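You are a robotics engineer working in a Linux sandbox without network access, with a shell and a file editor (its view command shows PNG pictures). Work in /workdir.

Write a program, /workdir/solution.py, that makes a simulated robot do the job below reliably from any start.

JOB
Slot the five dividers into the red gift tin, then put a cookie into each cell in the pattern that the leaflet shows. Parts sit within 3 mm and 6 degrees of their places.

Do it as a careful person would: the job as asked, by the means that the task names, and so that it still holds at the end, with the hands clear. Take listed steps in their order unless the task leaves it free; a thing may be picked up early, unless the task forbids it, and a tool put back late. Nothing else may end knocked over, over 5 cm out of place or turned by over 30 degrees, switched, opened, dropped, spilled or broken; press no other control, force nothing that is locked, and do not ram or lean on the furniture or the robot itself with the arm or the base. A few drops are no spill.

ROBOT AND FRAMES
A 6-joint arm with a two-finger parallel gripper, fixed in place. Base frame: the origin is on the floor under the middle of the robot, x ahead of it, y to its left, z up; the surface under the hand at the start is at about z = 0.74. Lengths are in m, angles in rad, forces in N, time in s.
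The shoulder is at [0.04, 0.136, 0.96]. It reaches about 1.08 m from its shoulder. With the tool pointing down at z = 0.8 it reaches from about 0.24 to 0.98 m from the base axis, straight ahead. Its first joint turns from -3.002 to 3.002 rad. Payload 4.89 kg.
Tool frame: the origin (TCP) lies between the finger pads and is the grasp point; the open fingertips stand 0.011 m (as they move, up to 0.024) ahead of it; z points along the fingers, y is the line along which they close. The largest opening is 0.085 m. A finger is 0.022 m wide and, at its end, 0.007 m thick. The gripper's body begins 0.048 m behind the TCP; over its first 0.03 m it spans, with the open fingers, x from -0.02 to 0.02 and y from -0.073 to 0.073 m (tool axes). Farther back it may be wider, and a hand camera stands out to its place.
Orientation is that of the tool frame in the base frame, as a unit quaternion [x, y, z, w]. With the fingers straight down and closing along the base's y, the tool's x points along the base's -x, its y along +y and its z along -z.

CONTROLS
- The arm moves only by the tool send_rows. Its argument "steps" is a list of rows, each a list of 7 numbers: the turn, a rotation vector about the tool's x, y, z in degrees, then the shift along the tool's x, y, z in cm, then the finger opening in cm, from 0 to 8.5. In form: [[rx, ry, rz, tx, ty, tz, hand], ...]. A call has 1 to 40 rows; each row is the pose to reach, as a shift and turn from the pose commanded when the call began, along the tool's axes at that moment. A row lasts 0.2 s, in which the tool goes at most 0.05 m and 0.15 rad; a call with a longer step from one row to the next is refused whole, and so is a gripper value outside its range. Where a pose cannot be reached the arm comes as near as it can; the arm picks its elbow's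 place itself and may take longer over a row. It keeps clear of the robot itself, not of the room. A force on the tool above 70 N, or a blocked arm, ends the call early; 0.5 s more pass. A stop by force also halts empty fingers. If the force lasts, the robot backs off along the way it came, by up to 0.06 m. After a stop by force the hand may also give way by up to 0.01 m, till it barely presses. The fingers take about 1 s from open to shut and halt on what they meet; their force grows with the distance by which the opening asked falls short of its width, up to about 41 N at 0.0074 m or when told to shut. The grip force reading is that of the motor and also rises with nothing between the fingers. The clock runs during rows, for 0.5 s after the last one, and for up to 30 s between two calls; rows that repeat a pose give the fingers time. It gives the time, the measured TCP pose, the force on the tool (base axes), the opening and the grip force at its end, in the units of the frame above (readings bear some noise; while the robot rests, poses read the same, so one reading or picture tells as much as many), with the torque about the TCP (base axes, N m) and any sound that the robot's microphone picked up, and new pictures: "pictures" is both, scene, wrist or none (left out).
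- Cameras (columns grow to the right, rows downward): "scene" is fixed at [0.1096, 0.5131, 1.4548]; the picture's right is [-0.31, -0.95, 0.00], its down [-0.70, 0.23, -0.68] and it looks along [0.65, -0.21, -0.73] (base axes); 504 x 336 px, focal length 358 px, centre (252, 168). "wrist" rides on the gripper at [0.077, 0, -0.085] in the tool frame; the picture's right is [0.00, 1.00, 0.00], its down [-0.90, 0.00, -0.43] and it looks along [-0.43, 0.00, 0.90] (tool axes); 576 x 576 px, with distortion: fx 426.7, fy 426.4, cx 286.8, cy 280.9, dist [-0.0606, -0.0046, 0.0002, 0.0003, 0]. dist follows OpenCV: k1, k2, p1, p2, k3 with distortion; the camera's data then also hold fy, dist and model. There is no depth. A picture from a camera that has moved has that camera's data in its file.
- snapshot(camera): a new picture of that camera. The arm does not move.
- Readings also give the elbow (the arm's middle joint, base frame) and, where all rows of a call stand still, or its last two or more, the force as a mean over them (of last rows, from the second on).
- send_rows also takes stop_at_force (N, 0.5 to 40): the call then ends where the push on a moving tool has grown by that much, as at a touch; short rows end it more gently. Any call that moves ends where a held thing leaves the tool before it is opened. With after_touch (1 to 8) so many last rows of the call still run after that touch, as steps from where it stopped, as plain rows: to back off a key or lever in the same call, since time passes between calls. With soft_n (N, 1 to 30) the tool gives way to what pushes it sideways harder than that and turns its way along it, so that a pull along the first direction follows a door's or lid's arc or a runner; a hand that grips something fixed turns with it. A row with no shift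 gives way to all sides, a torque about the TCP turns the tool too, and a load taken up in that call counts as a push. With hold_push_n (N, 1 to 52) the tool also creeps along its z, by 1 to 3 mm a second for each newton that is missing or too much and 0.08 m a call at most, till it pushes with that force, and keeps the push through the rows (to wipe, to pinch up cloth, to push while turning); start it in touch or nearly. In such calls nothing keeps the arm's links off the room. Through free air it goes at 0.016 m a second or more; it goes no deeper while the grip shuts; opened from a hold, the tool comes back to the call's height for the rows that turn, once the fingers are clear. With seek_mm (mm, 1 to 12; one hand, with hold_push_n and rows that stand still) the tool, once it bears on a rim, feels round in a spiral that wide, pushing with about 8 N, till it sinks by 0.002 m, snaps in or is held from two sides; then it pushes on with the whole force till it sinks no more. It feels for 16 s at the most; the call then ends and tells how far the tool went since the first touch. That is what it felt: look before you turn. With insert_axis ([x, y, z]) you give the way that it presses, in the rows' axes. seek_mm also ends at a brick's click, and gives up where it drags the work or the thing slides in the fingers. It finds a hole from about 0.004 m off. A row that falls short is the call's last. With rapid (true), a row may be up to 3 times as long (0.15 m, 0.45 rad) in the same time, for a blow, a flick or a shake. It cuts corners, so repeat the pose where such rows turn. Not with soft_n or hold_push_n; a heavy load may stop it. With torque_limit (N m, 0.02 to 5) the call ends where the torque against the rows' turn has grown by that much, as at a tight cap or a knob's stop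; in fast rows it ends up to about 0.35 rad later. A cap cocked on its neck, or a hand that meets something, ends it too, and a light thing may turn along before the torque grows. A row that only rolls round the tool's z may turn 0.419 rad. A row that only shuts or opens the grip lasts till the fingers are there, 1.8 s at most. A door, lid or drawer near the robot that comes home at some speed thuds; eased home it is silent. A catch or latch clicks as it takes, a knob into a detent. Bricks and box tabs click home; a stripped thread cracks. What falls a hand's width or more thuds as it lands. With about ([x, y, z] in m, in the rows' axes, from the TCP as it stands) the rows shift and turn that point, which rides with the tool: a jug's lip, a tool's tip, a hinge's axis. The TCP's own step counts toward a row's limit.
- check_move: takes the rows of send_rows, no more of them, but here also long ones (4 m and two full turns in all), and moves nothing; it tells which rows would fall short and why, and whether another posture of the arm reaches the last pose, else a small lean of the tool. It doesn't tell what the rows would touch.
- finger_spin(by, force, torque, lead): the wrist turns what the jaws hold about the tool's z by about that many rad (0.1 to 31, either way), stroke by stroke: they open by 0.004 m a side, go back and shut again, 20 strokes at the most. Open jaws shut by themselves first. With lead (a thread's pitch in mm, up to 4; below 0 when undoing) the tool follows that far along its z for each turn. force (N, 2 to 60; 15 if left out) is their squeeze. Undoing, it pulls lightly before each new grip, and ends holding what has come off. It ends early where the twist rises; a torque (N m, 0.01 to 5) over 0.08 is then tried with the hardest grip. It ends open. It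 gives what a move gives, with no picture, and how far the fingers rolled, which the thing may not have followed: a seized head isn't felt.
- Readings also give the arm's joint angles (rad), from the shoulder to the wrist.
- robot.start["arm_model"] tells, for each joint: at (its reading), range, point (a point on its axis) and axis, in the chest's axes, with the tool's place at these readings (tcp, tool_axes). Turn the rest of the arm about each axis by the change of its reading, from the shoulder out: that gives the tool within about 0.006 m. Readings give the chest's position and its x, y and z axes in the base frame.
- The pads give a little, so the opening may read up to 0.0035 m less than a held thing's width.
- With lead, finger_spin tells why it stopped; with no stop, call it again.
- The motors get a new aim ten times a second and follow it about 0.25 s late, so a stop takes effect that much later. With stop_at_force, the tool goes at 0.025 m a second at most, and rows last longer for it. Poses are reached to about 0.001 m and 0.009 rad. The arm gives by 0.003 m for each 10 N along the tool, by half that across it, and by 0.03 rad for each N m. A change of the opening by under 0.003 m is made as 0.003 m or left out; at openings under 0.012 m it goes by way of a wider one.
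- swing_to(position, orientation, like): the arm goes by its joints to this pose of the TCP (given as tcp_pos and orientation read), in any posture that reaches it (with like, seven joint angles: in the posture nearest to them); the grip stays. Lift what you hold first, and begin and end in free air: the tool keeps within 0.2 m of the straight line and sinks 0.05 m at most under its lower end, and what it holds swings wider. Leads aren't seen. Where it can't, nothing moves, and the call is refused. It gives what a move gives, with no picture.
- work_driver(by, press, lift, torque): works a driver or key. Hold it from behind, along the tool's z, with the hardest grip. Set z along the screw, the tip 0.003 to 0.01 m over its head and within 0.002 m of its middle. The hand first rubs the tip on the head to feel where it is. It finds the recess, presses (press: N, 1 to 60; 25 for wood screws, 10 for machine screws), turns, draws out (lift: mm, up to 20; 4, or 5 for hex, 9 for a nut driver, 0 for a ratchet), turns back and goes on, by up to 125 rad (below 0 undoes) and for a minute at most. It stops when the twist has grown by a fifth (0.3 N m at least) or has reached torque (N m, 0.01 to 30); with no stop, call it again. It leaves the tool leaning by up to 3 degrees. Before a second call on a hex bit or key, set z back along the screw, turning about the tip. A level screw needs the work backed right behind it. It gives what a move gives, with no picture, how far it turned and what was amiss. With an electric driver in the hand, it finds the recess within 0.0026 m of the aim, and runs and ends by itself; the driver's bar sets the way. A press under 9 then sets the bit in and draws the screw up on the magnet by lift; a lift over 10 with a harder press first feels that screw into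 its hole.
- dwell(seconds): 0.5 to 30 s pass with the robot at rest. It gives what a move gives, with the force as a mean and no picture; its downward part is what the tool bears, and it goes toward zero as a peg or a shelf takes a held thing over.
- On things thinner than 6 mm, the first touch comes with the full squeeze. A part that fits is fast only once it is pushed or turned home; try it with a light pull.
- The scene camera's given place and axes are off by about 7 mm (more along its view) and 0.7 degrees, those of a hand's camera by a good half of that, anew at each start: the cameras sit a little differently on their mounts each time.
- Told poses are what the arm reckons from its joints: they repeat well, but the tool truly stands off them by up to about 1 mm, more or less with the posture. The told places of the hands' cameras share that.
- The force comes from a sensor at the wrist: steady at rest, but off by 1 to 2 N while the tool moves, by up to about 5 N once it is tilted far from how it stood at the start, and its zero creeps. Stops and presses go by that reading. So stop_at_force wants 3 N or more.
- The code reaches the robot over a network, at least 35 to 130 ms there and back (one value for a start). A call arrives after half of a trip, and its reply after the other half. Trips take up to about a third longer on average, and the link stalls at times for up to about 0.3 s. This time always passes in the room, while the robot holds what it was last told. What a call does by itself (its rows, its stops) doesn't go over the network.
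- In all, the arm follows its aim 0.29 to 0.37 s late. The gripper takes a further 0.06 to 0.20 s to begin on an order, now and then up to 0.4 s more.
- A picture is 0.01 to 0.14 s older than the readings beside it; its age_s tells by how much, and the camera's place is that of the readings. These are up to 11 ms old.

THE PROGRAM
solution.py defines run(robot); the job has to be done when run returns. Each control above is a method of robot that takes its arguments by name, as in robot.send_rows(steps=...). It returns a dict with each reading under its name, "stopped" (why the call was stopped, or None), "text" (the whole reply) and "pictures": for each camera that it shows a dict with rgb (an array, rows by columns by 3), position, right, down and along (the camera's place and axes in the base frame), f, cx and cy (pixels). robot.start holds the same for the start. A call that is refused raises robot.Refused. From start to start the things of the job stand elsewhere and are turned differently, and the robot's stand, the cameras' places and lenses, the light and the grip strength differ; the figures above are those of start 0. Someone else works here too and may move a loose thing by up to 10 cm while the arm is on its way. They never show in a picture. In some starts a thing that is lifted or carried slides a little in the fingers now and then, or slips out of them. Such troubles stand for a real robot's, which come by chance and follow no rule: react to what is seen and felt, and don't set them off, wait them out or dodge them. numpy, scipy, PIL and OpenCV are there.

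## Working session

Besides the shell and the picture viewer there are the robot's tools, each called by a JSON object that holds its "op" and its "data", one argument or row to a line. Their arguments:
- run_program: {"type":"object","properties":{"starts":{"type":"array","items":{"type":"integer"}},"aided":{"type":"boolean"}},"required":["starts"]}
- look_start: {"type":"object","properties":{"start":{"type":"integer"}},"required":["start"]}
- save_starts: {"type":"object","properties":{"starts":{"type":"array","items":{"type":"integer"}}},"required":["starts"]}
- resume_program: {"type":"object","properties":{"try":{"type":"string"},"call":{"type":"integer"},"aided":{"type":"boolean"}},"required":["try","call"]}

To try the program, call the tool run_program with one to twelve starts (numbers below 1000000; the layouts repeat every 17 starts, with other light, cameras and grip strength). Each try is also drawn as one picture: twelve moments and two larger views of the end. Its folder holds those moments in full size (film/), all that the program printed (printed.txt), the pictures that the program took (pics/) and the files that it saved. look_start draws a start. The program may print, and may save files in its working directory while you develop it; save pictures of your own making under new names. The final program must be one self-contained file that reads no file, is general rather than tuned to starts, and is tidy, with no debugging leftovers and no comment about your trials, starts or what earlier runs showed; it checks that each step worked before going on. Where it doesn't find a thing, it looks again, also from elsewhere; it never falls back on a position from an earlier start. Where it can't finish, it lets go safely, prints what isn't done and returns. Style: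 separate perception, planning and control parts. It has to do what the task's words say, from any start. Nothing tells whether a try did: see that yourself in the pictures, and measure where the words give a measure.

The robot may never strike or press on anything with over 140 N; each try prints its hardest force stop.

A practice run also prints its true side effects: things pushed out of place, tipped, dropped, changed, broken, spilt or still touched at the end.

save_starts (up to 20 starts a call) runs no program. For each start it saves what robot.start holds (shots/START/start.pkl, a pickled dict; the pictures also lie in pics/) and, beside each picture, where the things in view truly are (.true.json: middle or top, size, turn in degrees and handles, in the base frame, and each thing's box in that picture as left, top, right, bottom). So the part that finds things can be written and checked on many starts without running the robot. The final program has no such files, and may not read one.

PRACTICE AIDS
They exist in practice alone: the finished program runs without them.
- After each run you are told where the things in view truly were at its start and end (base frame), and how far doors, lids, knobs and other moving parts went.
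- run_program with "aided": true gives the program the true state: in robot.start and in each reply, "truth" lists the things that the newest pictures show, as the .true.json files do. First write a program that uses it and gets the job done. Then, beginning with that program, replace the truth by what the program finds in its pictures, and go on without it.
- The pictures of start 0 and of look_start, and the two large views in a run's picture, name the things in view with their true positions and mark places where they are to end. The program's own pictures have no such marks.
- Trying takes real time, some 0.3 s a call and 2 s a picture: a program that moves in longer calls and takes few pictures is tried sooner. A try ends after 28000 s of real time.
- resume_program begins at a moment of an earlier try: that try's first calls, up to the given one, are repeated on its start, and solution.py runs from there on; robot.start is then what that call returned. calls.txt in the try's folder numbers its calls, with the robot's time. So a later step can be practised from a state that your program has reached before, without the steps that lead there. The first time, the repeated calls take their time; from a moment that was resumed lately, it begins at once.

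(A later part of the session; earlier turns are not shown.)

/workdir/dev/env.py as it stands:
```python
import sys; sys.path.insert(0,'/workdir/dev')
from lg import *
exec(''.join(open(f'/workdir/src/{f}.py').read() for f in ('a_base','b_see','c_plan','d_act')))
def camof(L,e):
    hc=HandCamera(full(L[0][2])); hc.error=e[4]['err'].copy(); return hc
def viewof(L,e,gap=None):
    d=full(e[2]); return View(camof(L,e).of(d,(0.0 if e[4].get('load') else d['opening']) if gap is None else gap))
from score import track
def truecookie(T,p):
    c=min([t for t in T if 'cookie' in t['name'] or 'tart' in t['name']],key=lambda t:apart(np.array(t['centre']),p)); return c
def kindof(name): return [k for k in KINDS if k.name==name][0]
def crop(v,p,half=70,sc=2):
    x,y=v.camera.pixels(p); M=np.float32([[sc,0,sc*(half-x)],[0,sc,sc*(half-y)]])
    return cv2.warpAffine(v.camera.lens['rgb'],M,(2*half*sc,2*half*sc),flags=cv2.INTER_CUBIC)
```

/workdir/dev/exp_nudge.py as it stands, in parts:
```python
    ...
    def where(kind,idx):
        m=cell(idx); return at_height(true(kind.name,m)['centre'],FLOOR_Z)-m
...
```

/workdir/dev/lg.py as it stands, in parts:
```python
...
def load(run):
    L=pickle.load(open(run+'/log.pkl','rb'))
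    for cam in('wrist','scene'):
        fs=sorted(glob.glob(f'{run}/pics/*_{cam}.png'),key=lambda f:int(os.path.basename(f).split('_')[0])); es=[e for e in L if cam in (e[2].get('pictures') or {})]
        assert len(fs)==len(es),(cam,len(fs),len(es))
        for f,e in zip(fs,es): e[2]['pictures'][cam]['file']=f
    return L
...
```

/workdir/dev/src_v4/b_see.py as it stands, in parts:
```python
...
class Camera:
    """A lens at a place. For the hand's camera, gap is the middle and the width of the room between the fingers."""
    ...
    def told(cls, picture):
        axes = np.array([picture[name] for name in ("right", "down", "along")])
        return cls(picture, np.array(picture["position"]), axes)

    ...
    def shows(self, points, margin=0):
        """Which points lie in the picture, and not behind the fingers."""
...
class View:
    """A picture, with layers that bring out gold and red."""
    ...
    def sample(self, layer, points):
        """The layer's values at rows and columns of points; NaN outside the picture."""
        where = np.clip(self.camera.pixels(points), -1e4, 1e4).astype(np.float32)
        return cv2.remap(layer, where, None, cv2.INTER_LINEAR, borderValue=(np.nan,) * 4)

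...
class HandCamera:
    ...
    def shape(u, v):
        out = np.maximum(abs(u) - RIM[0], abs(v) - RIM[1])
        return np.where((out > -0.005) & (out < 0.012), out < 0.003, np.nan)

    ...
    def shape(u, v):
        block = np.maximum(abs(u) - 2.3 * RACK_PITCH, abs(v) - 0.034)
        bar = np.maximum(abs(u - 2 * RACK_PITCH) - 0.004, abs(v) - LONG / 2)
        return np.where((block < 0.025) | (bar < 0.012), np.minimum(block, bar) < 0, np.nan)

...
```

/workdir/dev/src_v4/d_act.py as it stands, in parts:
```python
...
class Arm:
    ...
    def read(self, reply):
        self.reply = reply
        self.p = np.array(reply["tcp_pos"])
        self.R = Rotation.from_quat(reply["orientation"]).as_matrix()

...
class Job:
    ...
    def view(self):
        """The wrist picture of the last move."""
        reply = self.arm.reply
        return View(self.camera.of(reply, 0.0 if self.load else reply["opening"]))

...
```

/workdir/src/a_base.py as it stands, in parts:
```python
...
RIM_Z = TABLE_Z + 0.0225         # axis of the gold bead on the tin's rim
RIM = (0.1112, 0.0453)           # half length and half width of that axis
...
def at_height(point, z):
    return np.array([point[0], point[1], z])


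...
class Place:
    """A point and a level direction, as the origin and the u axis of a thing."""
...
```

{"op": "run_program", "data": {
  "starts": [108,109,110,111,112,113,114,115,116,117,118]
}}

```text
start 108: the program ran to its end; ended at 390 s after 192 calls; force stops 0; side effects: none; picture: runs/042_start108/film.png
truly, at the start (base frame, m): gift tin middle [0.703, 0.477, 0.752], turned -137.0 degrees; long divider middle [0.899, 0.216, 0.761], turned 45.0 degrees; short divider middle [0.803, 0.312, 0.761], turned 45.0 degrees; short divider middle [0.827, 0.288, 0.761], turned 45.0 degrees; short divider middle [0.851, 0.264, 0.761], turned 45.0 degrees; short divider middle [0.875, 0.24, 0.761], turned 45.0 degrees; pineapple tart middle [0.495, 0.627, 0.755], turned -105.0 degrees; pineapple tart middle [0.542, 0.591, 0.755], turned -136.0 degrees; pandan cookie middle [0.56, 0.711, 0.752], turned 61.0 degrees; pandan cookie middle [0.61, 0.675, 0.752], turned 16.0 degrees; chocolate cashew cookie middle [0.429, 0.542, 0.754], turned 114.0 degrees; chocolate cashew cookie middle [0.478, 0.506, 0.754], turned -152.0 degrees; strawberry cookie middle [0.528, 0.669, 0.752], turned 87.0 degrees; strawberry cookie middle [0.577, 0.634, 0.752], turned -119.0 degrees; snow cookie middle [0.463, 0.586, 0.754], turned 132.0 degrees; snow cookie middle [0.509, 0.546, 0.754], turned 0.0 degrees
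truly, at the end (base frame, m): gift tin middle [0.704, 0.478, 0.752], turned -137.0 degrees; long divider middle [0.704, 0.478, 0.759], turned 43.0 degrees; short divider middle [0.656, 0.433, 0.759], turned -47.0 degrees; short divider middle [0.688, 0.463, 0.759], turned -47.0 degrees; short divider middle [0.72, 0.493, 0.759], turned -47.0 degrees; short divider middle [0.753, 0.522, 0.759], turned -47.0 degrees; pineapple tart middle [0.655, 0.402, 0.755], turned -108.0 degrees; pineapple tart middle [0.754, 0.554, 0.755], turned -136.0 degrees; pandan cookie middle [0.688, 0.431, 0.752], turned 59.0 degrees; pandan cookie middle [0.723, 0.524, 0.752], turned 11.0 degrees; chocolate cashew cookie middle [0.69, 0.495, 0.754], turned 111.0 degrees; chocolate cashew cookie middle [0.719, 0.462, 0.754], turned -155.0 degrees; strawberry cookie middle [0.657, 0.465, 0.752], turned 83.0 degrees; strawberry cookie middle [0.753, 0.492, 0.752], turned -121.0 degrees; snow cookie middle [0.785, 0.522, 0.754], turned 135.0 degrees; snow cookie middle [0.625, 0.434, 0.754], turned -3.0 degrees
The dividers and the cookies are in place.

start 109: the program ran to its end; ended at 364 s after 174 calls; force stops 0; side effects: none; picture: runs/042_start109/film.png
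truly, at the start (base frame, m): gift tin middle [0.76, 0.368, 0.752], turned 147.0 degrees; long divider middle [1.005, 0.18, 0.761], turned 45.0 degrees; short divider middle [0.909, 0.276, 0.761], turned 45.0 degrees; short divider middle [0.933, 0.252, 0.761], turned 45.0 degrees; short divider middle [0.957, 0.228, 0.761], turned 45.0 degrees; short divider middle [0.981, 0.204, 0.761], turned 45.0 degrees; pineapple tart middle [0.58, 0.568, 0.755], turned -103.0 degrees; pineapple tart middle [0.629, 0.534, 0.755], turned -133.0 degrees; pandan cookie middle [0.642, 0.655, 0.752], turned 63.0 degrees; pandan cookie middle [0.694, 0.62, 0.752], turned 18.0 degrees; chocolate cashew cookie middle [0.518, 0.481, 0.754], turned 116.0 degrees; chocolate cashew cookie middle [0.568, 0.446, 0.754], turned -150.0 degrees; strawberry cookie middle [0.612, 0.611, 0.752], turned 89.0 degrees; strawberry cookie middle [0.662, 0.578, 0.752], turned -117.0 degrees; snow cookie middle [0.55, 0.526, 0.754], turned 134.0 degrees; snow cookie middle [0.598, 0.487, 0.754], turned 2.0 degrees
truly, at the end (base frame, m): gift tin middle [0.76, 0.369, 0.752], turned 147.0 degrees; long divider middle [0.76, 0.369, 0.759], turned -33.0 degrees; short divider middle [0.816, 0.333, 0.759], turned 58.0 degrees; short divider middle [0.779, 0.357, 0.759], turned 57.0 degrees; short divider middle [0.742, 0.381, 0.759], turned 57.0 degrees; short divider middle [0.705, 0.405, 0.759], turned 58.0 degrees; pineapple tart middle [0.674, 0.398, 0.755], turned -104.0 degrees; pineapple tart middle [0.847, 0.34, 0.755], turned -135.0 degrees; pandan cookie middle [0.711, 0.375, 0.752], turned 55.0 degrees; pandan cookie middle [0.81, 0.364, 0.752], turned 17.0 degrees; chocolate cashew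 cookie middle [0.749, 0.35, 0.754], turned 118.0 degrees; chocolate cashew cookie middle [0.773, 0.388, 0.754], turned -154.0 degrees; strawberry cookie middle [0.736, 0.412, 0.752], turned 89.0 degrees; strawberry cookie middle [0.785, 0.326, 0.752], turned -124.0 degrees; snow cookie middle [0.699, 0.436, 0.754], turned 131.0 degrees; snow cookie middle [0.822, 0.302, 0.754], turned -46.0 degrees
The dividers and the cookies are in place.

start 110: the program ran to its end; ended at 407 s after 181 calls; force stops 0; side effects: none; picture: runs/042_start110/film.png
truly, at the start (base frame, m): gift tin middle [0.868, 0.425, 0.752], turned -44.0 degrees; long divider middle [0.899, 0.216, 0.761], turned 45.0 degrees; short divider middle [0.803, 0.312, 0.761], turned 45.0 degrees; short divider middle [0.827, 0.288, 0.761], turned 45.0 degrees; short divider middle [0.851, 0.264, 0.761], turned 45.0 degrees; short divider middle [0.875, 0.24, 0.761], turned 45.0 degrees; pineapple tart middle [0.522, 0.546, 0.755], turned -92.0 degrees; pineapple tart middle [0.577, 0.522, 0.755], turned -123.0 degrees; pandan cookie middle [0.567, 0.643, 0.752], turned 74.0 degrees; pandan cookie middle [0.624, 0.619, 0.752], turned 29.0 degrees; chocolate cashew cookie middle [0.478, 0.449, 0.754], turned 127.0 degrees; chocolate cashew cookie middle [0.533, 0.424, 0.754], turned -139.0 degrees; strawberry cookie middle [0.545, 0.594, 0.752], turned 99.0 degrees; strawberry cookie middle [0.601, 0.571, 0.752], turned -106.0 degrees; snow cookie middle [0.501, 0.499, 0.754], turned 144.0 degrees; snow cookie middle [0.555, 0.47, 0.754], turned 13.0 degrees
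truly, at the end (base frame, m): gift tin middle [0.868, 0.425, 0.752], turned -44.0 degrees; long divider middle [0.867, 0.426, 0.759], turned -43.0 degrees; short divider middle [0.915, 0.38, 0.759], turned 46.0 degrees; short divider middle [0.884, 0.411, 0.759], turned 47.0 degrees; short divider middle [0.852, 0.441, 0.759], turned 47.0 degrees; short divider middle [0.819, 0.471, 0.759], turned 47.0 degrees; pineapple tart middle [0.788, 0.47, 0.755], turned -93.0 degrees; pineapple tart middle [0.947, 0.381, 0.755], turned -123.0 degrees; pandan cookie middle [0.82, 0.439, 0.752], turned 80.0 degrees; pandan cookie middle [0.915, 0.411, 0.752], turned 30.0 degrees; chocolate cashew cookie middle [0.852, 0.409, 0.754], turned 139.0 degrees; chocolate cashew cookie middle [0.882, 0.441, 0.754], turned -131.0 degrees; strawberry cookie middle [0.884, 0.379, 0.752], turned 105.0 degrees; strawberry cookie middle [0.851, 0.472, 0.752], turned -100.0 degrees; snow cookie middle [0.819, 0.503, 0.754], turned 144.0 degrees; snow cookie middle [0.915, 0.348, 0.754], turned 20.0 degrees
The dividers and the cookies are in place.

start 111: the program ran to its end; ended at 415 s after 198 calls; force stops 0; side effects: none; picture: runs/042_start111/film.png
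truly, at the start (base frame, m): gift tin middle [0.746, 0.272, 0.752], turned 46.0 degrees; long divider middle [0.934, 0.11, 0.761], turned 45.0 degrees; short divider middle [0.838, 0.206, 0.761], turned 45.0 degrees; short divider middle [0.862, 0.182, 0.761], turned 45.0 degrees; short divider middle [0.886, 0.158, 0.761], turned 45.0 degrees; short divider middle [0.91, 0.134, 0.761], turned 45.0 degrees; pineapple tart middle [0.56, 0.43, 0.755], turned -106.0 degrees; pineapple tart middle [0.606, 0.393, 0.755], turned -137.0 degrees; pandan cookie middle [0.627, 0.513, 0.752], turned 60.0 degrees; pandan cookie middle [0.676, 0.475, 0.752], turned 15.0 degrees; chocolate cashew cookie middle [0.492, 0.347, 0.754], turned 113.0 degrees; chocolate cashew cookie middle [0.54, 0.309, 0.754], turned -154.0 degrees; strawberry cookie middle [0.594, 0.471, 0.752], turned 85.0 degrees; strawberry cookie middle [0.643, 0.435, 0.752], turned -120.0 degrees; snow cookie middle [0.527, 0.39, 0.754], turned 130.0 degrees; snow cookie middle [0.573, 0.348, 0.754], turned -2.0 degrees
truly, at the end (base frame, m): gift tin middle [0.747, 0.272, 0.752], turned 46.0 degrees; long divider middle [0.747, 0.272, 0.759], turned 46.0 degrees; short divider middle [0.702, 0.224, 0.759], turned -44.0 degrees; short divider middle [0.732, 0.256, 0.759], turned -44.0 degrees; short divider middle [0.763, 0.288, 0.759], turned -44.0 degrees; short divider middle [0.793, 0.321, 0.759], turned -44.0 degrees; pineapple tart middle [0.702, 0.194, 0.755], turned -102.0 degrees; pineapple tart middle [0.791, 0.351, 0.755], turned -131.0 degrees; pandan cookie middle [0.733, 0.226, 0.752], turned 69.0 degrees; pandan cookie middle [0.761, 0.32, 0.752], turned 18.0 degrees; chocolate cashew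 cookie middle [0.73, 0.288, 0.754], turned 109.0 degrees; chocolate cashew cookie middle [0.763, 0.257, 0.754], turned -153.0 degrees; strawberry cookie middle [0.7, 0.255, 0.752], turned 85.0 degrees; strawberry cookie middle [0.793, 0.289, 0.752], turned -118.0 degrees; snow cookie middle [0.67, 0.226, 0.754], turned 136.0 degrees; snow cookie middle [0.823, 0.321, 0.754], turned 0.0 degrees
Setback: the pandan cookie has left the fingers
Setback: the fingers missed the pandan cookie
The dividers and the cookies are in place.

start 112: the program ran to its end; ended at 153 s after 63 calls; force stops 0; side effects: none; picture: runs/042_start112/film.png
truly, at the start (base frame, m): gift tin middle [0.785, 0.433, 0.752], turned -68.0 degrees; long divider middle [0.934, 0.18, 0.761], turned 45.0 degrees; short divider middle [0.838, 0.276, 0.761], turned 45.0 degrees; short divider middle [0.862, 0.252, 0.761], turned 45.0 degrees; short divider middle [0.886, 0.228, 0.761], turned 45.0 degrees; short divider middle [0.91, 0.204, 0.761], turned 45.0 degrees; pineapple tart middle [0.547, 0.588, 0.755], turned -123.0 degrees; pineapple tart middle [0.581, 0.54, 0.755], turned -154.0 degrees; pandan cookie middle [0.636, 0.648, 0.752], turned 43.0 degrees; pandan cookie middle [0.672, 0.598, 0.752], turned -2.0 degrees; chocolate cashew cookie middle [0.459, 0.528, 0.754], turned 96.0 degrees; chocolate cashew cookie middle [0.494, 0.479, 0.754], turned -170.0 degrees; strawberry cookie middle [0.592, 0.618, 0.752], turned 68.0 degrees; strawberry cookie middle [0.628, 0.569, 0.752], turned -137.0 degrees; snow cookie middle [0.504, 0.559, 0.754], turned 113.0 degrees; snow cookie middle [0.536, 0.506, 0.754], turned -19.0 degrees
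truly, at the end (base frame, m): gift tin middle [0.785, 0.433, 0.752], turned -68.0 degrees; long divider middle [0.934, 0.18, 0.761], turned 45.0 degrees; short divider middle [0.838, 0.276, 0.761], turned 45.0 degrees; short divider middle [0.862, 0.252, 0.761], turned 45.0 degrees; short divider middle [0.886, 0.228, 0.761], turned 45.0 degrees; short divider middle [0.91, 0.204, 0.761], turned 45.0 degrees; pineapple tart middle [0.547, 0.588, 0.755], turned -123.0 degrees; pineapple tart middle [0.581, 0.54, 0.755], turned -154.0 degrees; pandan cookie middle [0.636, 0.648, 0.752], turned 43.0 degrees; pandan cookie middle [0.672, 0.598, 0.752], turned -2.0 degrees; chocolate cashew cookie middle [0.459, 0.528, 0.754], turned 96.0 degrees; chocolate cashew cookie middle [0.494, 0.479, 0.754], turned -170.0 degrees; strawberry cookie middle [0.592, 0.618, 0.752], turned 68.0 degrees; strawberry cookie middle [0.628, 0.569, 0.752], turned -137.0 degrees; snow cookie middle [0.504, 0.559, 0.754], turned 113.0 degrees; snow cookie middle [0.536, 0.506, 0.754], turned -19.0 degrees
Setback: the tin was not found
Setback: the tin was not found
Setback: the tin was not found
Setback: the tin was not found
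Setback: the tin was not found
Not done: long divider, short divider 1, short divider 2, short divider 3, short divider 4, cell 1, cell 2, cell 3, cell 4, cell 5, cell 6, cell 7, cell 8, cell 9, cell 10

start 113: the program ran to its end; ended at 609 s after 271 calls; force stops 0; side effects: none; picture: runs/042_start113/film.png
truly, at the start (base frame, m): gift tin middle [0.683, 0.58, 0.752], turned 36.0 degrees; long divider middle [0.899, 0.286, 0.761], turned 45.0 degrees; short divider middle [0.803, 0.383, 0.761], turned 45.0 degrees; short divider middle [0.827, 0.359, 0.761], turned 45.0 degrees; short divider middle [0.851, 0.334, 0.761], turned 45.0 degrees; short divider middle [0.875, 0.31, 0.761], turned 45.0 degrees; pineapple tart middle [0.541, 0.728, 0.755], turned -122.0 degrees; pineapple tart middle [0.576, 0.68, 0.755], turned -153.0 degrees; pandan cookie middle [0.629, 0.789, 0.752], turned 44.0 degrees; pandan cookie middle [0.666, 0.74, 0.752], turned -1.0 degrees; chocolate cashew cookie middle [0.454, 0.667, 0.754], turned 97.0 degrees; chocolate cashew cookie middle [0.49, 0.618, 0.754], turned -169.0 degrees; strawberry cookie middle [0.586, 0.758, 0.752], turned 69.0 degrees; strawberry cookie middle [0.622, 0.71, 0.752], turned -136.0 degrees; snow cookie middle [0.499, 0.699, 0.754], turned 114.0 degrees; snow cookie middle [0.531, 0.646, 0.754], turned -18.0 degrees
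truly, at the end (base frame, m): gift tin middle [0.672, 0.571, 0.752], turned 36.0 degrees; long divider middle [0.673, 0.571, 0.759], turned 36.0 degrees; short divider middle [0.619, 0.533, 0.759], turned 126.0 degrees; short divider middle [0.655, 0.559, 0.759], turned 126.0 degrees; short divider middle [0.69, 0.585, 0.759], turned 126.0 degrees; short divider middle [0.726, 0.61, 0.759], turned 126.0 degrees; pineapple tart middle [0.73, 0.641, 0.755], turned -140.0 degrees; pineapple tart middle [0.614, 0.501, 0.755], turned -158.0 degrees; pandan cookie middle [0.694, 0.615, 0.752], turned 37.0 degrees; pandan cookie middle [0.65, 0.527, 0.752], turned -11.0 degrees; chocolate cashew cookie middle [0.659, 0.59, 0.754], turned 90.0 degrees; chocolate cashew cookie middle [0.619, 0.565, 0.77], turned 177.0 degrees; strawberry cookie middle [0.721, 0.579, 0.752], turned 64.0 degrees; strawberry cookie middle [0.625, 0.563, 0.752], turned -146.0 degrees; snow cookie middle [0.756, 0.606, 0.754], turned 103.0 degrees; snow cookie middle [0.588, 0.538, 0.754], turned -21.0 degrees
Setback: stopped in row 4: the held thing left the tool; the commanded pose is now the measured one
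Setback: the chocolate cashew cookie has left the fingers
Setback: the chocolate cashew cookie was not found
Setback: the chocolate cashew cookie was not found
Setback: the chocolate cashew cookie was not found
Setback: the chocolate cashew cookie was not found
Not done: cell 8

start 114: the program ran to its end; ended at 369 s after 183 calls; force stops 0; side effects: none; picture: runs/042_start114/film.png
truly, at the start (base frame, m): gift tin middle [0.65, 0.448, 0.752], turned 155.0 degrees; long divider middle [0.863, 0.251, 0.761], turned 45.0 degrees; short divider middle [0.767, 0.347, 0.761], turned 45.0 degrees; short divider middle [0.791, 0.323, 0.761], turned 45.0 degrees; short divider middle [0.815, 0.299, 0.761], turned 45.0 degrees; short divider middle [0.839, 0.275, 0.761], turned 45.0 degrees; pineapple tart middle [0.453, 0.64, 0.755], turned -123.0 degrees; pineapple tart middle [0.487, 0.591, 0.755], turned -154.0 degrees; pandan cookie middle [0.542, 0.7, 0.752], turned 43.0 degrees; pandan cookie middle [0.578, 0.649, 0.752], turned -2.0 degrees; chocolate cashew cookie middle [0.365, 0.58, 0.754], turned 96.0 degrees; chocolate cashew cookie middle [0.4, 0.531, 0.754], turned -170.0 degrees; strawberry cookie middle [0.498, 0.669, 0.752], turned 68.0 degrees; strawberry cookie middle [0.534, 0.621, 0.752], turned -137.0 degrees; snow cookie middle [0.41, 0.611, 0.754], turned 113.0 degrees; snow cookie middle [0.442, 0.558, 0.754], turned -19.0 degrees
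truly, at the end (base frame, m): gift tin middle [0.651, 0.448, 0.752], turned 155.0 degrees; long divider middle [0.651, 0.448, 0.759], turned -25.0 degrees; short divider middle [0.711, 0.42, 0.759], turned 65.0 degrees; short divider middle [0.671, 0.439, 0.759], turned 65.0 degrees; short divider middle [0.63, 0.457, 0.759], turned 65.0 degrees; short divider middle [0.591, 0.475, 0.759], turned 65.0 degrees; pineapple tart middle [0.74, 0.43, 0.755], turned -115.0 degrees; pineapple tart middle [0.561, 0.466, 0.755], turned -146.0 degrees; pandan cookie middle [0.7, 0.449, 0.752], turned 47.0 degrees; pandan cookie middle [0.601, 0.446, 0.752], turned 6.0 degrees; chocolate cashew cookie middle [0.661, 0.468, 0.754], turned 98.0 degrees; chocolate cashew cookie middle [0.641, 0.428, 0.754], turned -167.0 degrees; strawberry cookie middle [0.681, 0.409, 0.752], turned 72.0 degrees; strawberry cookie middle [0.621, 0.487, 0.752], turned -133.0 degrees; snow cookie middle [0.721, 0.391, 0.754], turned 101.0 degrees; snow cookie middle [0.58, 0.506, 0.754], turned -15.0 degrees
Setback: the snow cookie is no longer where it was seen
The dividers and the cookies are in place.

start 115: the program ran to its end; ended at 355 s after 174 calls; force stops 0; side effects: none; picture: runs/042_start115/film.png
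truly, at the start (base frame, m): gift tin middle [0.696, 0.332, 0.752], turned 179.0 degrees; long divider middle [0.934, 0.18, 0.761], turned 45.0 degrees; short divider middle [0.838, 0.276, 0.761], turned 45.0 degrees; short divider middle [0.862, 0.252, 0.761], turned 45.0 degrees; short divider middle [0.886, 0.228, 0.761], turned 45.0 degrees; short divider middle [0.91, 0.204, 0.761], turned 45.0 degrees; pineapple tart middle [0.53, 0.543, 0.755], turned -105.0 degrees; pineapple tart middle [0.578, 0.507, 0.755], turned -135.0 degrees; pandan cookie middle [0.596, 0.627, 0.752], turned 61.0 degrees; pandan cookie middle [0.646, 0.591, 0.752], turned 16.0 degrees; chocolate cashew cookie middle [0.466, 0.458, 0.754], turned 114.0 degrees; chocolate cashew cookie middle [0.514, 0.422, 0.754], turned -152.0 degrees; strawberry cookie middle [0.564, 0.585, 0.752], turned 87.0 degrees; strawberry cookie middle [0.613, 0.55, 0.752], turned -119.0 degrees; snow cookie middle [0.499, 0.502, 0.754], turned 132.0 degrees; snow cookie middle [0.546, 0.462, 0.754], turned 0.0 degrees
truly, at the end (base frame, m): gift tin middle [0.696, 0.333, 0.752], turned 179.0 degrees; long divider middle [0.696, 0.333, 0.759], turned -1.0 degrees; short divider middle [0.762, 0.332, 0.759], turned 89.0 degrees; short divider middle [0.718, 0.332, 0.759], turned 89.0 degrees; short divider middle [0.674, 0.334, 0.759], turned 89.0 degrees; short divider middle [0.63, 0.333, 0.759], turned 89.0 degrees; pineapple tart middle [0.607, 0.312, 0.755], turned -104.0 degrees; pineapple tart middle [0.784, 0.354, 0.755], turned -137.0 degrees; pandan cookie middle [0.652, 0.311, 0.752], turned 57.0 degrees; pandan cookie middle [0.741, 0.354, 0.752], turned 16.0 degrees; chocolate cashew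 cookie middle [0.696, 0.311, 0.754], turned 116.0 degrees; chocolate cashew cookie middle [0.697, 0.355, 0.754], turned -149.0 degrees; strawberry cookie middle [0.652, 0.356, 0.752], turned 90.0 degrees; strawberry cookie middle [0.739, 0.31, 0.752], turned -127.0 degrees; snow cookie middle [0.609, 0.357, 0.754], turned 130.0 degrees; snow cookie middle [0.783, 0.308, 0.754], turned -16.0 degrees
The dividers and the cookies are in place.

start 116: the program ran to its end; ended at 425 s after 198 calls; force stops 0; side effects: none; picture: runs/042_start116/film.png
truly, at the start (base frame, m): gift tin middle [0.759, 0.518, 0.752], turned 77.0 degrees; long divider middle [0.934, 0.251, 0.761], turned 45.0 degrees; short divider middle [0.838, 0.347, 0.761], turned 45.0 degrees; short divider middle [0.862, 0.323, 0.761], turned 45.0 degrees; short divider middle [0.886, 0.299, 0.761], turned 45.0 degrees; short divider middle [0.91, 0.275, 0.761], turned 45.0 degrees; pineapple tart middle [0.544, 0.652, 0.755], turned -120.0 degrees; pineapple tart middle [0.581, 0.605, 0.755], turned -151.0 degrees; pandan cookie middle [0.629, 0.717, 0.752], turned 46.0 degrees; pandan cookie middle [0.668, 0.669, 0.752], turned 1.0 degrees; chocolate cashew cookie middle [0.46, 0.587, 0.754], turned 99.0 degrees; chocolate cashew cookie middle [0.498, 0.539, 0.754], turned -167.0 degrees; strawberry cookie middle [0.587, 0.684, 0.752], turned 72.0 degrees; strawberry cookie middle [0.626, 0.637, 0.752], turned -134.0 degrees; snow cookie middle [0.503, 0.621, 0.754], turned 117.0 degrees; snow cookie middle [0.538, 0.57, 0.754], turned -15.0 degrees
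truly, at the end (base frame, m): gift tin middle [0.759, 0.518, 0.752], turned 77.0 degrees; long divider middle [0.76, 0.518, 0.759], turned 77.0 degrees; short divider middle [0.745, 0.453, 0.759], turned -14.0 degrees; short divider middle [0.754, 0.496, 0.759], turned -13.0 degrees; short divider middle [0.765, 0.539, 0.759], turned -14.0 degrees; short divider middle [0.775, 0.582, 0.759], turned -13.0 degrees; pineapple tart middle [0.758, 0.609, 0.755], turned -118.0 degrees; pineapple tart middle [0.76, 0.427, 0.755], turned -149.0 degrees; pandan cookie middle [0.747, 0.565, 0.752], turned 44.0 degrees; pandan cookie middle [0.771, 0.47, 0.752], turned 4.0 degrees; chocolate cashew cookie middle [0.781, 0.513, 0.754], turned 106.0 degrees; chocolate cashew cookie middle [0.738, 0.523, 0.754], turned -159.0 degrees; strawberry cookie middle [0.791, 0.555, 0.752], turned 80.0 degrees; strawberry cookie middle [0.727, 0.48, 0.752], turned -137.0 degrees; snow cookie middle [0.801, 0.597, 0.754], turned 117.0 degrees; snow cookie middle [0.717, 0.437, 0.754], turned -28.0 degrees
Setback: stopped in row 5: the held thing left the tool; the commanded pose is now the measured one
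The dividers and the cookies are in place.

start 117: the program ran to its end; ended at 361 s after 180 calls; force stops 0; side effects: none; picture: runs/042_start117/film.png
truly, at the start (base frame, m): gift tin middle [0.698, 0.407, 0.752], turned -153.0 degrees; long divider middle [0.899, 0.216, 0.761], turned 45.0 degrees; short divider middle [0.803, 0.312, 0.761], turned 45.0 degrees; short divider middle [0.827, 0.288, 0.761], turned 45.0 degrees; short divider middle [0.851, 0.264, 0.761], turned 45.0 degrees; short divider middle [0.875, 0.24, 0.761], turned 45.0 degrees; pineapple tart middle [0.512, 0.568, 0.755], turned -106.0 degrees; pineapple tart middle [0.559, 0.532, 0.755], turned -137.0 degrees; pandan cookie middle [0.58, 0.651, 0.752], turned 59.0 degrees; pandan cookie middle [0.629, 0.613, 0.752], turned 15.0 degrees; chocolate cashew cookie middle [0.445, 0.486, 0.754], turned 113.0 degrees; chocolate cashew cookie middle [0.493, 0.448, 0.754], turned -154.0 degrees; strawberry cookie middle [0.547, 0.609, 0.752], turned 85.0 degrees; strawberry cookie middle [0.595, 0.573, 0.752], turned -120.0 degrees; snow cookie middle [0.48, 0.529, 0.754], turned 130.0 degrees; snow cookie middle [0.525, 0.487, 0.754], turned -2.0 degrees
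truly, at the end (base frame, m): gift tin middle [0.698, 0.407, 0.752], turned -153.0 degrees; long divider middle [0.698, 0.407, 0.759], turned 27.0 degrees; short divider middle [0.639, 0.378, 0.759], turned 117.0 degrees; short divider middle [0.678, 0.398, 0.759], turned 116.0 degrees; short divider middle [0.717, 0.418, 0.759], turned 116.0 degrees; short divider middle [0.757, 0.437, 0.759], turned 117.0 degrees; pineapple tart middle [0.628, 0.348, 0.755], turned -112.0 degrees; pineapple tart middle [0.767, 0.468, 0.755], turned -119.0 degrees; pandan cookie middle [0.669, 0.368, 0.752], turned 58.0 degrees; pandan cookie middle [0.727, 0.447, 0.752], turned 11.0 degrees; chocolate cashew cookie middle [0.708, 0.387, 0.754], turned 113.0 degrees; chocolate cashew cookie middle [0.687, 0.427, 0.754], turned -150.0 degrees; strawberry cookie middle [0.649, 0.408, 0.752], turned 88.0 degrees; strawberry cookie middle [0.747, 0.408, 0.752], turned -123.0 degrees; snow cookie middle [0.61, 0.388, 0.754], turned 154.0 degrees; snow cookie middle [0.787, 0.428, 0.754], turned 1.0 degrees
Setback: the pineapple tart is no longer where it was seen
The dividers and the cookies are in place.

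start 118: the program ran to its end; ended at 400 s after 180 calls; force stops 0; side effects: none; picture: runs/042_start118/film.png
truly, at the start (base frame, m): gift tin middle [0.878, 0.43, 0.752], turned 137.0 degrees; long divider middle [1.005, 0.11, 0.761], turned 45.0 degrees; short divider middle [0.909, 0.206, 0.761], turned 45.0 degrees; short divider middle [0.933, 0.182, 0.761], turned 45.0 degrees; short divider middle [0.957, 0.158, 0.761], turned 45.0 degrees; short divider middle [0.981, 0.134, 0.761], turned 45.0 degrees; pineapple tart middle [0.606, 0.49, 0.755], turned -111.0 degrees; pineapple tart middle [0.649, 0.449, 0.755], turned -142.0 degrees; pandan cookie middle [0.68, 0.567, 0.752], turned 55.0 degrees; pandan cookie middle [0.726, 0.525, 0.752], turned 10.0 degrees; chocolate cashew cookie middle [0.532, 0.413, 0.754], turned 108.0 degrees; chocolate cashew cookie middle [0.576, 0.372, 0.754], turned -158.0 degrees; strawberry cookie middle [0.643, 0.528, 0.752], turned 80.0 degrees; strawberry cookie middle [0.689, 0.488, 0.752], turned -125.0 degrees; snow cookie middle [0.57, 0.453, 0.754], turned 125.0 degrees; snow cookie middle [0.612, 0.408, 0.754], turned -7.0 degrees
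truly, at the end (base frame, m): gift tin middle [0.879, 0.431, 0.752], turned 137.0 degrees; long divider middle [0.879, 0.43, 0.759], turned -43.0 degrees; short divider middle [0.927, 0.386, 0.759], turned 47.0 degrees; short divider middle [0.894, 0.415, 0.759], turned 47.0 degrees; short divider middle [0.863, 0.446, 0.759], turned 47.0 degrees; short divider middle [0.83, 0.475, 0.759], turned 47.0 degrees; pineapple tart middle [0.798, 0.475, 0.755], turned -106.0 degrees; pineapple tart middle [0.96, 0.387, 0.755], turned -137.0 degrees; pandan cookie middle [0.832, 0.444, 0.752], turned 55.0 degrees; pandan cookie middle [0.927, 0.417, 0.752], turned 17.0 degrees; chocolate cashew cookie middle [0.863, 0.414, 0.754], turned 105.0 degrees; chocolate cashew cookie middle [0.893, 0.447, 0.754], turned -159.0 degrees; strawberry cookie middle [0.896, 0.385, 0.752], turned 77.0 degrees; strawberry cookie middle [0.862, 0.477, 0.752], turned -124.0 degrees; snow cookie middle [0.829, 0.507, 0.754], turned 129.0 degrees; snow cookie middle [0.928, 0.354, 0.754], turned -7.0 degrees
The dividers and the cookies are in place.
```

View /workdir/runs/042_start112/film.png

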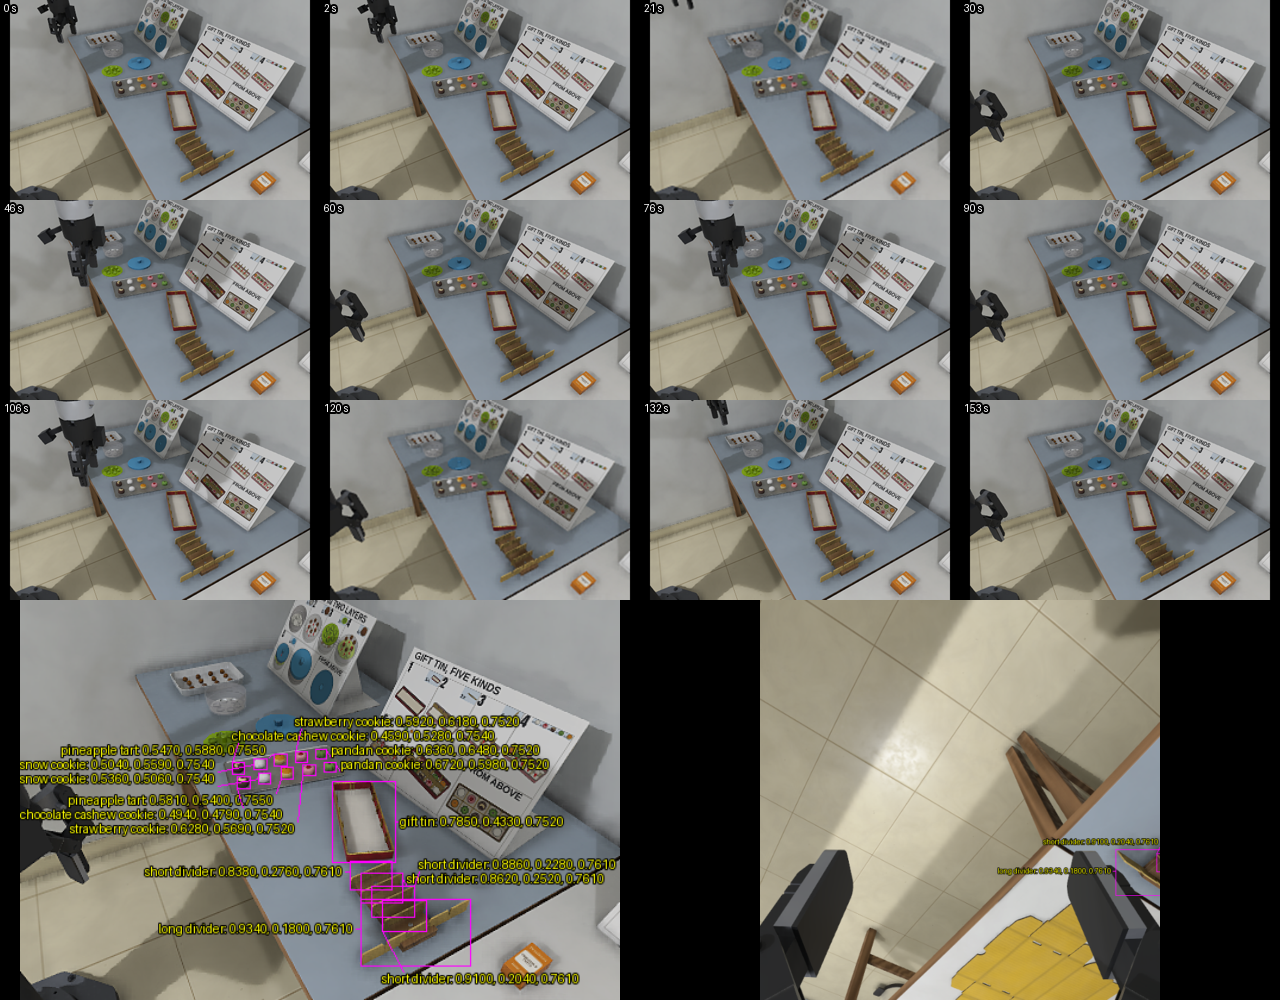

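```bash
cd /workdir && ls runs/042_start112/pics | grep png | head -20; cat dev/mont.py
```

```text
000_scene.png
000_wrist.png
001_scene.png
002_scene.png
003_scene.png
004_scene.png
005_wrist.png
006_scene.png
007_wrist.png
008_scene.png
009_wrist.png
010_scene.png
011_wrist.png
013_scene.png
014_wrist.png
016_scene.png
018_scene.png
019_wrist.png
020_scene.png
021_wrist.png
import sys,cv2,numpy as np
# mont.py out cols scale files...
out,cols,sc=sys.argv[1],int(sys.argv[2]),float(sys.argv[3])
ims=[]
for f in sys.argv[4:]:
    im=cv2.imread(f); im=cv2.resize(im,None,fx=sc,fy=sc,interpolation=cv2.INTER_CUBIC if sc>1 else cv2.INTER_AREA)
    cv2.putText(im,f.split('/')[-1][:-4],(5,16),0,0.5,(0,255,255),1); ims.append(im)
h=max(i.shape[0] for i in ims); w=max(i.shape[1] for i in ims)
ims=[cv2.copyMakeBorder(i,0,h-i.shape[0],0,w-i.shape[1],0) for i in ims]
while len(ims)%cols: ims.append(np.zeros_like(ims[0]))
cv2.imwrite(out,np.vstack([np.hstack(ims[i:i+cols]) for i in range(0,len(ims),cols)]))
```

```bash
cd /workdir && cat dev/t_all.py | head -60; ls shots | wc -l; cat > dev/t_tin.py <<'EOF'
exec(open('/workdir/dev/env.py').read())
import pickle
def scoremap(view, shape, z, period, around, half, layer=None):
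    step, size = max(0.002, half / 150), 0.15
    grid = Place(at_height(view.middle if around is None else around, z), 0.0).grid(half, step)
    plane, shown = view.sample(view.warm if layer is None else layer, grid), view.camera.shows(grid, 1)
    plane = np.where(shown, plane, np.median(plane[shown]))
    S=[]
    for angle in np.arange(0, period, 10 * step):
        local = Place(np.zeros(3), -angle).grid(size, step)
        drawn = shape(local[..., 0], local[..., 1]).astype(np.float32)
        used = np.isfinite(drawn).astype(np.float32)
        drawn = np.nan_to_num(drawn - np.nanmean(drawn))
        mean, square = (cv2.filter2D(plane ** power, -1, used / used.sum()) for power in (1, 2))
        spread = np.sqrt((np.maximum(square - mean ** 2, 0) + 0.06 ** 2) * used.sum())
        S.append(cv2.filter2D(plane, -1, drawn / np.linalg.norm(drawn)) / spread)
    return grid,np.max(S,0),plane
def tshape(u, v):
    out = np.maximum(abs(u) - RIM[0], abs(v) - RIM[1])
    return np.where((out > -0.005) & (out < 0.012), out < 0.003, np.nan)
def pic(f,lens=None):
    j=json.load(open(f[:-3]+'json')); j['rgb']=cv2.imread(f)[:,:,::-1].copy(); return {**(lens or {}),**j}
if __name__=='__main__':
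    run='runs/042_start112'; true=np.array([0.785,0.433,0])
    for n in ('001_scene','005_wrist','007_wrist','009_wrist','011_wrist'):
        v=View(Camera.told(pic(f'{run}/pics/{n}.png',pic(f'{run}/pics/000_{n[4:]}.png'))))
        g,s,pl=scoremap(v,tshape,RIM_Z,np.pi,None,0.6); near=np.linalg.norm((g-true)[...,:2],axis=-1)<0.03
        print(n,'true %.2f other %.2f'%(s[near].max() if near.any() else 0,s[~near].max()))
        if n=='001_scene': cv2.imwrite('v/a.png',cv2.resize(np.clip(pl*200+100,0,255).astype(np.uint8),None,fx=2.5,fy=2.5))
EOF
python3 dev/t_tin.py; python3 dev/mont.py v/b.png 3 0.8 runs/042_start112/pics/{001_scene,005_wrist,007_wrist,009_wrist,011_wrist}.png v/a.png
```

```text
__name__='x'
exec(open('/workdir/dev/t_loose.py').read())
for p in sys.argv[1:]:
  for run in sorted(glob.glob(f'runs/{p}*')):
    L=load(run); last=None
    for k,g in enumerate(groups(L)):
        views,d,around,golden,plain,T=setting(L,g); key=str(T)
        if key==last and k<5: continue
        last=key; print(run[5:],k,end=' '); plate=find_divider(views,d,around,golden,plain)
        if plate is None: print('none'); continue
        t=min(T,key=lambda t:np.linalg.norm(np.array(t['centre'])-plate.p)); h=abs(plate.R[2])@plate.half
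        print('err',np.round(1000*(plate.p-t['centre']),1),'dz',np.round(1000*(plate.p[2]+np.array([-h,h])-t['foot_top_z']),1),'tilt',t['tilt'],'%.0f'%np.degrees(np.arccos(plate.R[2,2])),'yaw',t['yaw'],'%.0f'%np.degrees(np.arctan2(plate.R[1,0],plate.R[0,0])))
31
001_scene true 0.62 other 0.53
005_wrist true 0.43 other 0.53
007_wrist true 0.26 other 0.54
009_wrist true 0.45 other 0.50
011_wrist true 0.00 other 0.53
```

View /workdir/v/b.png

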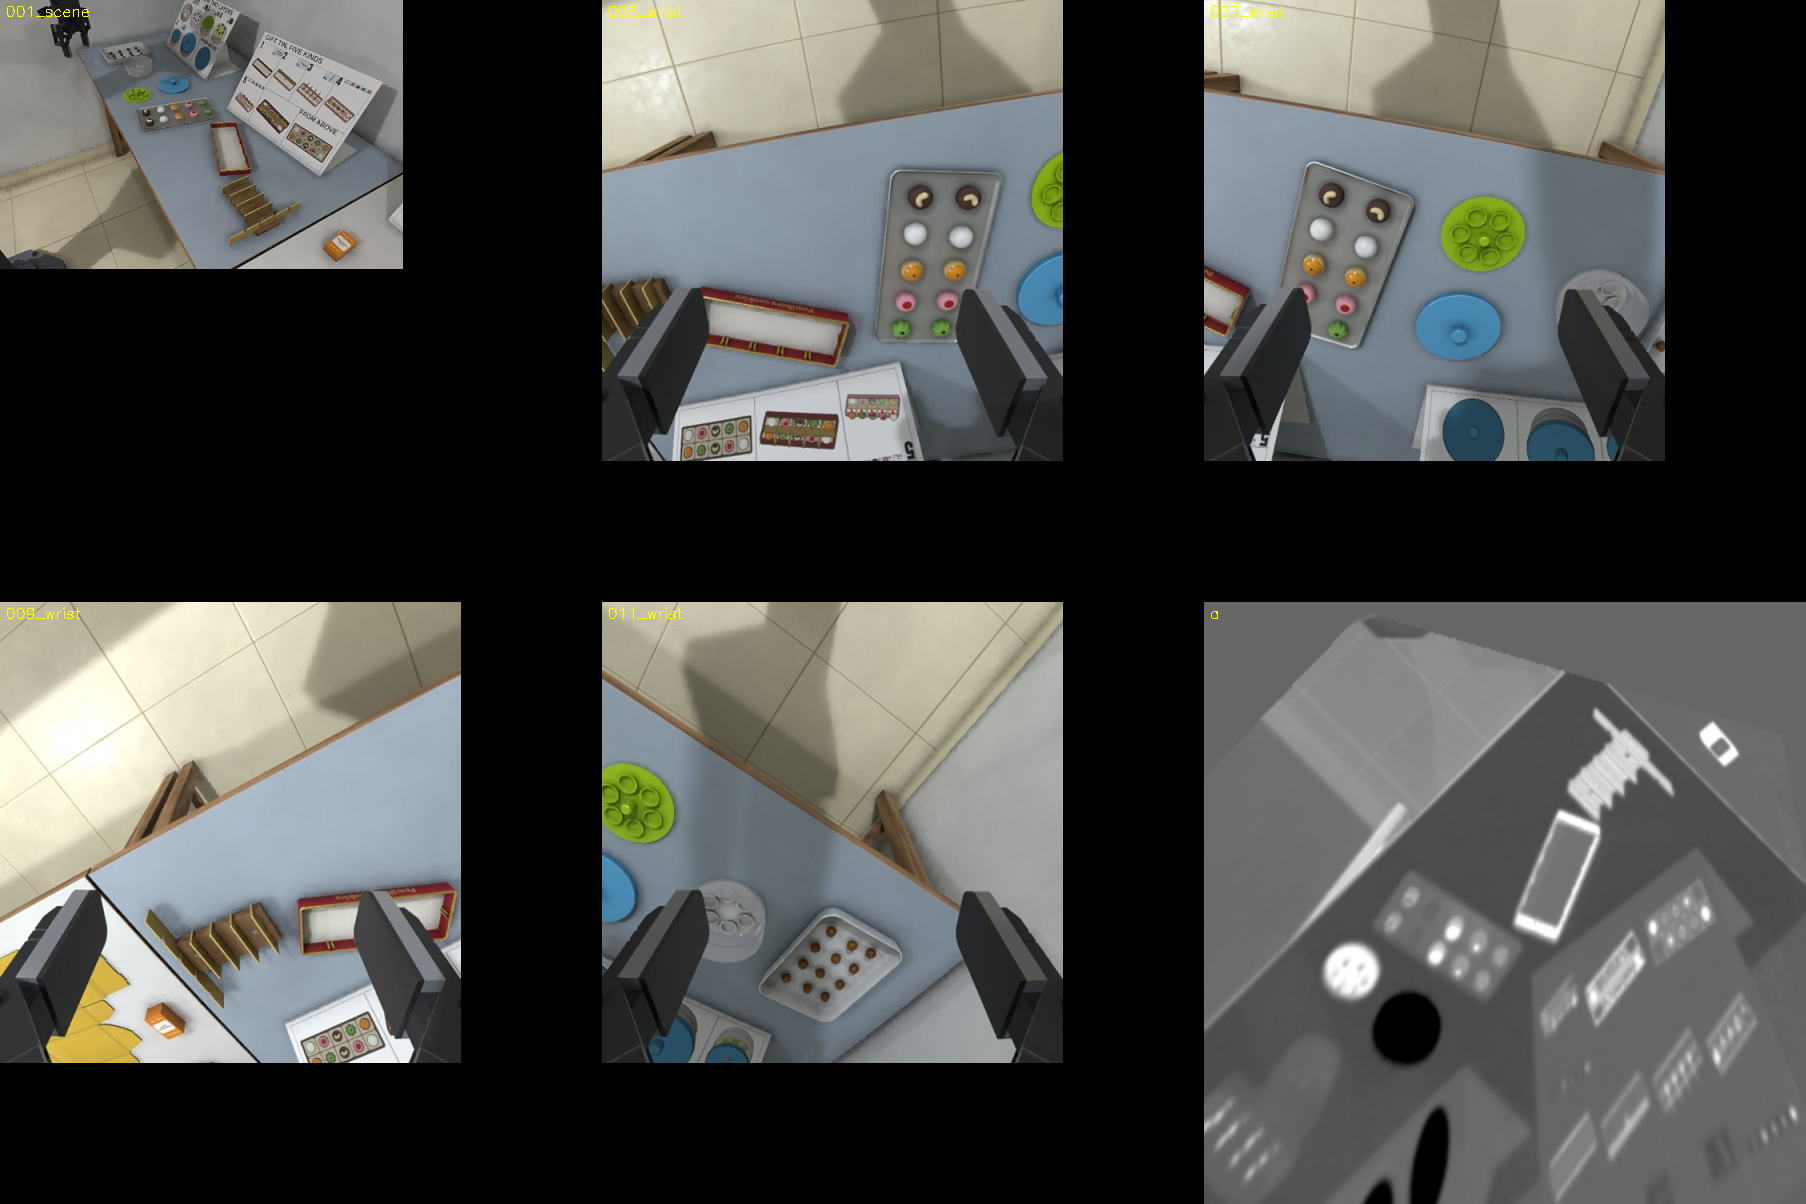

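```bash
cd /workdir && head -c 600 runs/042_start113/calls.txt; echo; grep -n "left the tool" runs/042_start11[136]/calls.txt | cut -c1-300; cat dev/dropstat.py dev/incell.py dev/fallc.py dev/mkfall.sh; python3 dev/events.py 0 2>/dev/null | grep -i -E "cookie|tart" | grep -v "centre/drag" | grep -v SLIDE | head -30
```

```text
1 0.1 s snapshot
2 0.3 s snapshot
3 1.8 s snapshot
4 2.3 s snapshot
5 8.5 s send_rows
6 11.3 s send_rows
7 14.1 s send_rows
8 16.6 s send_rows
9 19.4 s send_rows
10 24.0 s send_rows
11 30.8 s send_rows
12 35.6 s send_rows
13 36.5 s send_rows
14 40.3 s send_rows
15 43.1 s send_rows
16 44.2 s send_rows
17 44.4 s snapshot
18 49.9 s send_rows
19 51.9 s snapshot
20 57.0 s send_rows
21 59.9 s send_rows
22 63.4 s send_rows
23 65.1 s send_rows
24 66.9 s send_rows
25 68.9 s send_rows
26 70.6 s send_rows
27 74.2 s send_rows
28 75.4 s send_rows
29 76.8 s send_rows
30 79.8 s send_rows
31 81.3 s send_rows

import sys,glob,pickle,collections,numpy as np
D=collections.defaultdict(list)
for p in sys.argv[1:]:
    for f in sorted(glob.glob(f'runs/{p}*/drop.pkl')):
        for r in pickle.load(open(f,'rb')): D[(r[0][:4],)+r[1]].append(r[2:])
for k in sorted(D):
    a=np.array(D[k]); print(k,'w %.1f f %.0f |'%(1000*a[:,0].mean(),a[:,1].mean()),' '.join('%.0f,%.0f%s'%(x[2],x[3],'t%d/%d'%(x[4],x[5]) if max(x[4],x[5])>2 else '') for x in a),'| rms %.1f'%np.sqrt((a[:,2:4]**2).sum(1).mean()))
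exec(open('/workdir/dev/env.py').read())
def dataset(runs):
    out=[]
    for run in runs:
        L=load(run); TT=track(L)
        for i,e in enumerate(L[:-1]):
            if e[3].startswith('fill') and e[2].get('pictures') and not e[4]['load'] and 'sight_cookie' not in e[3] and 'look' in e[3]:
                v=viewof(L,e); tin=Place(*e[4]['tin']); t2,fixed=fit_tin(v,tin); tin=t2 or tin
                tt=[t for t in TT[i] if t['name']=='gift tin'][0]; off=tin.p-np.array(tt['centre'])
                for idx in range(10):
                    m=cell_of(idx,tin).p; t=truecookie(TT[i],m); p=at_height(np.array(t['centre'])+off,FLOOR_Z)
                    if np.linalg.norm(v.camera.slant(m))<0.55 and v.camera.shows(m+ring([0.025],8)).all():
                        out.append((run[5:],i,v,tin,idx,kindof(t['name']),p if apart(p,m)<0.012 and t['centre'][2]<0.76 else None))
    return out
def report(D,f,show=False):
    R={}; bad=[]
    for run,i,v,tin,idx,k,p in D:
        s=np.linalg.norm(v.camera.slant(cell_of(idx,tin).p)); key=(k.name[:5] if p is not None else 'empty',s>0.2)
        if p is None: R.setdefault(key,[]).append(sum(f(v,tin,idx,kk) is not None for kk in KINDS)); continue
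        c=f(v,tin,idx,k); e=np.nan if c is None else 1000*apart(c.p,p); sl=v.camera.slant(p)
        R.setdefault(key,[]).append((e,np.nan if c is None else 1000*(c.p-p)@sl/max(s*s,.04)))
        if not e<2: bad.append((crop(v,p+.01*UP,70,1),'%s %d %.1f s%.2f'%(run[-2:],i,e,s)))
    for k in sorted(R):
        a=np.array(R[k])
        if k[0]=='empty': print(k,len(a),'false',a.sum())
        else: print(k,len(a),'miss',np.isnan(a[:,0]).sum(),'rms %.2f max %.1f >2: %d  waistbias %.1f'%(np.sqrt(np.nanmean(a[:,0]**2)),np.nanmax(a[:,0]),(a[:,0]>2).sum(),np.nanmedian(a[:,1])))
    if show and bad: sheet([b[0] for b in bad[:48]],8,'v/a.png',1.3,[b[1] for b in bad[:48]])

# practice only: let some cookies fall on their way
_rng=None; _done=set()
_approach=Job.approach_tin
def _fall(self,goal,hover):
    global _rng
    if _rng is None: _rng=np.random.default_rng(int(abs(self.robot.start['tcp_pos'][0])*1e4)+SEED)
    k0=self.cells_left[0]
    if not self.dividers_left and k0 not in _done and k0 in WHICH:
        _done.add(k0)
        st=self.arm.pose; path=self.space.route(st,self.space.over(st),self.space.over(goal().raised(hover)))
        ok=[i for i,p in enumerate(path) if i>0 and all(max(abs(a)-RIM[0],abs(b)-RIM[1])>0.03 for q in path[i:i+2] for a,b in [self.tin.local(q.p)])] or [1]
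        k=int(_rng.choice(ok)); path=path+path[-1:]*3
        self.arm.move(*path[:k]); self.arm.opening=0.04
        try: self.arm.move(*path[k:k+2])
        except Setback: pass
        self.arm.grip(0.04); self.arm.grip(0.027)
        print('FALL',[(t['name'][:2],np.round(t['centre'],3).tolist(),t['tilt']) for t in self.robot.snapshot(camera='wrist').get('truth',[]) if t['name']==self.pattern[k0].name],end=' ')
        raise Setback('practice fall')
    return _approach(self,goal,hover)
Job.approach_tin=_fall
cd /workdir; cat src/a_base.py src/b_see.py src/c_plan.py src/d_act.py > solution.py; echo "$1" >> solution.py; cat dev/fall.py dev/rec.py >> solution.py; python3 -m py_compile solution.py
019_start0 128 MOVED pandan cookie fill/travel/move 35 mm tcp before [60. 35. 79.] after [ 0. -0. 45.]
```

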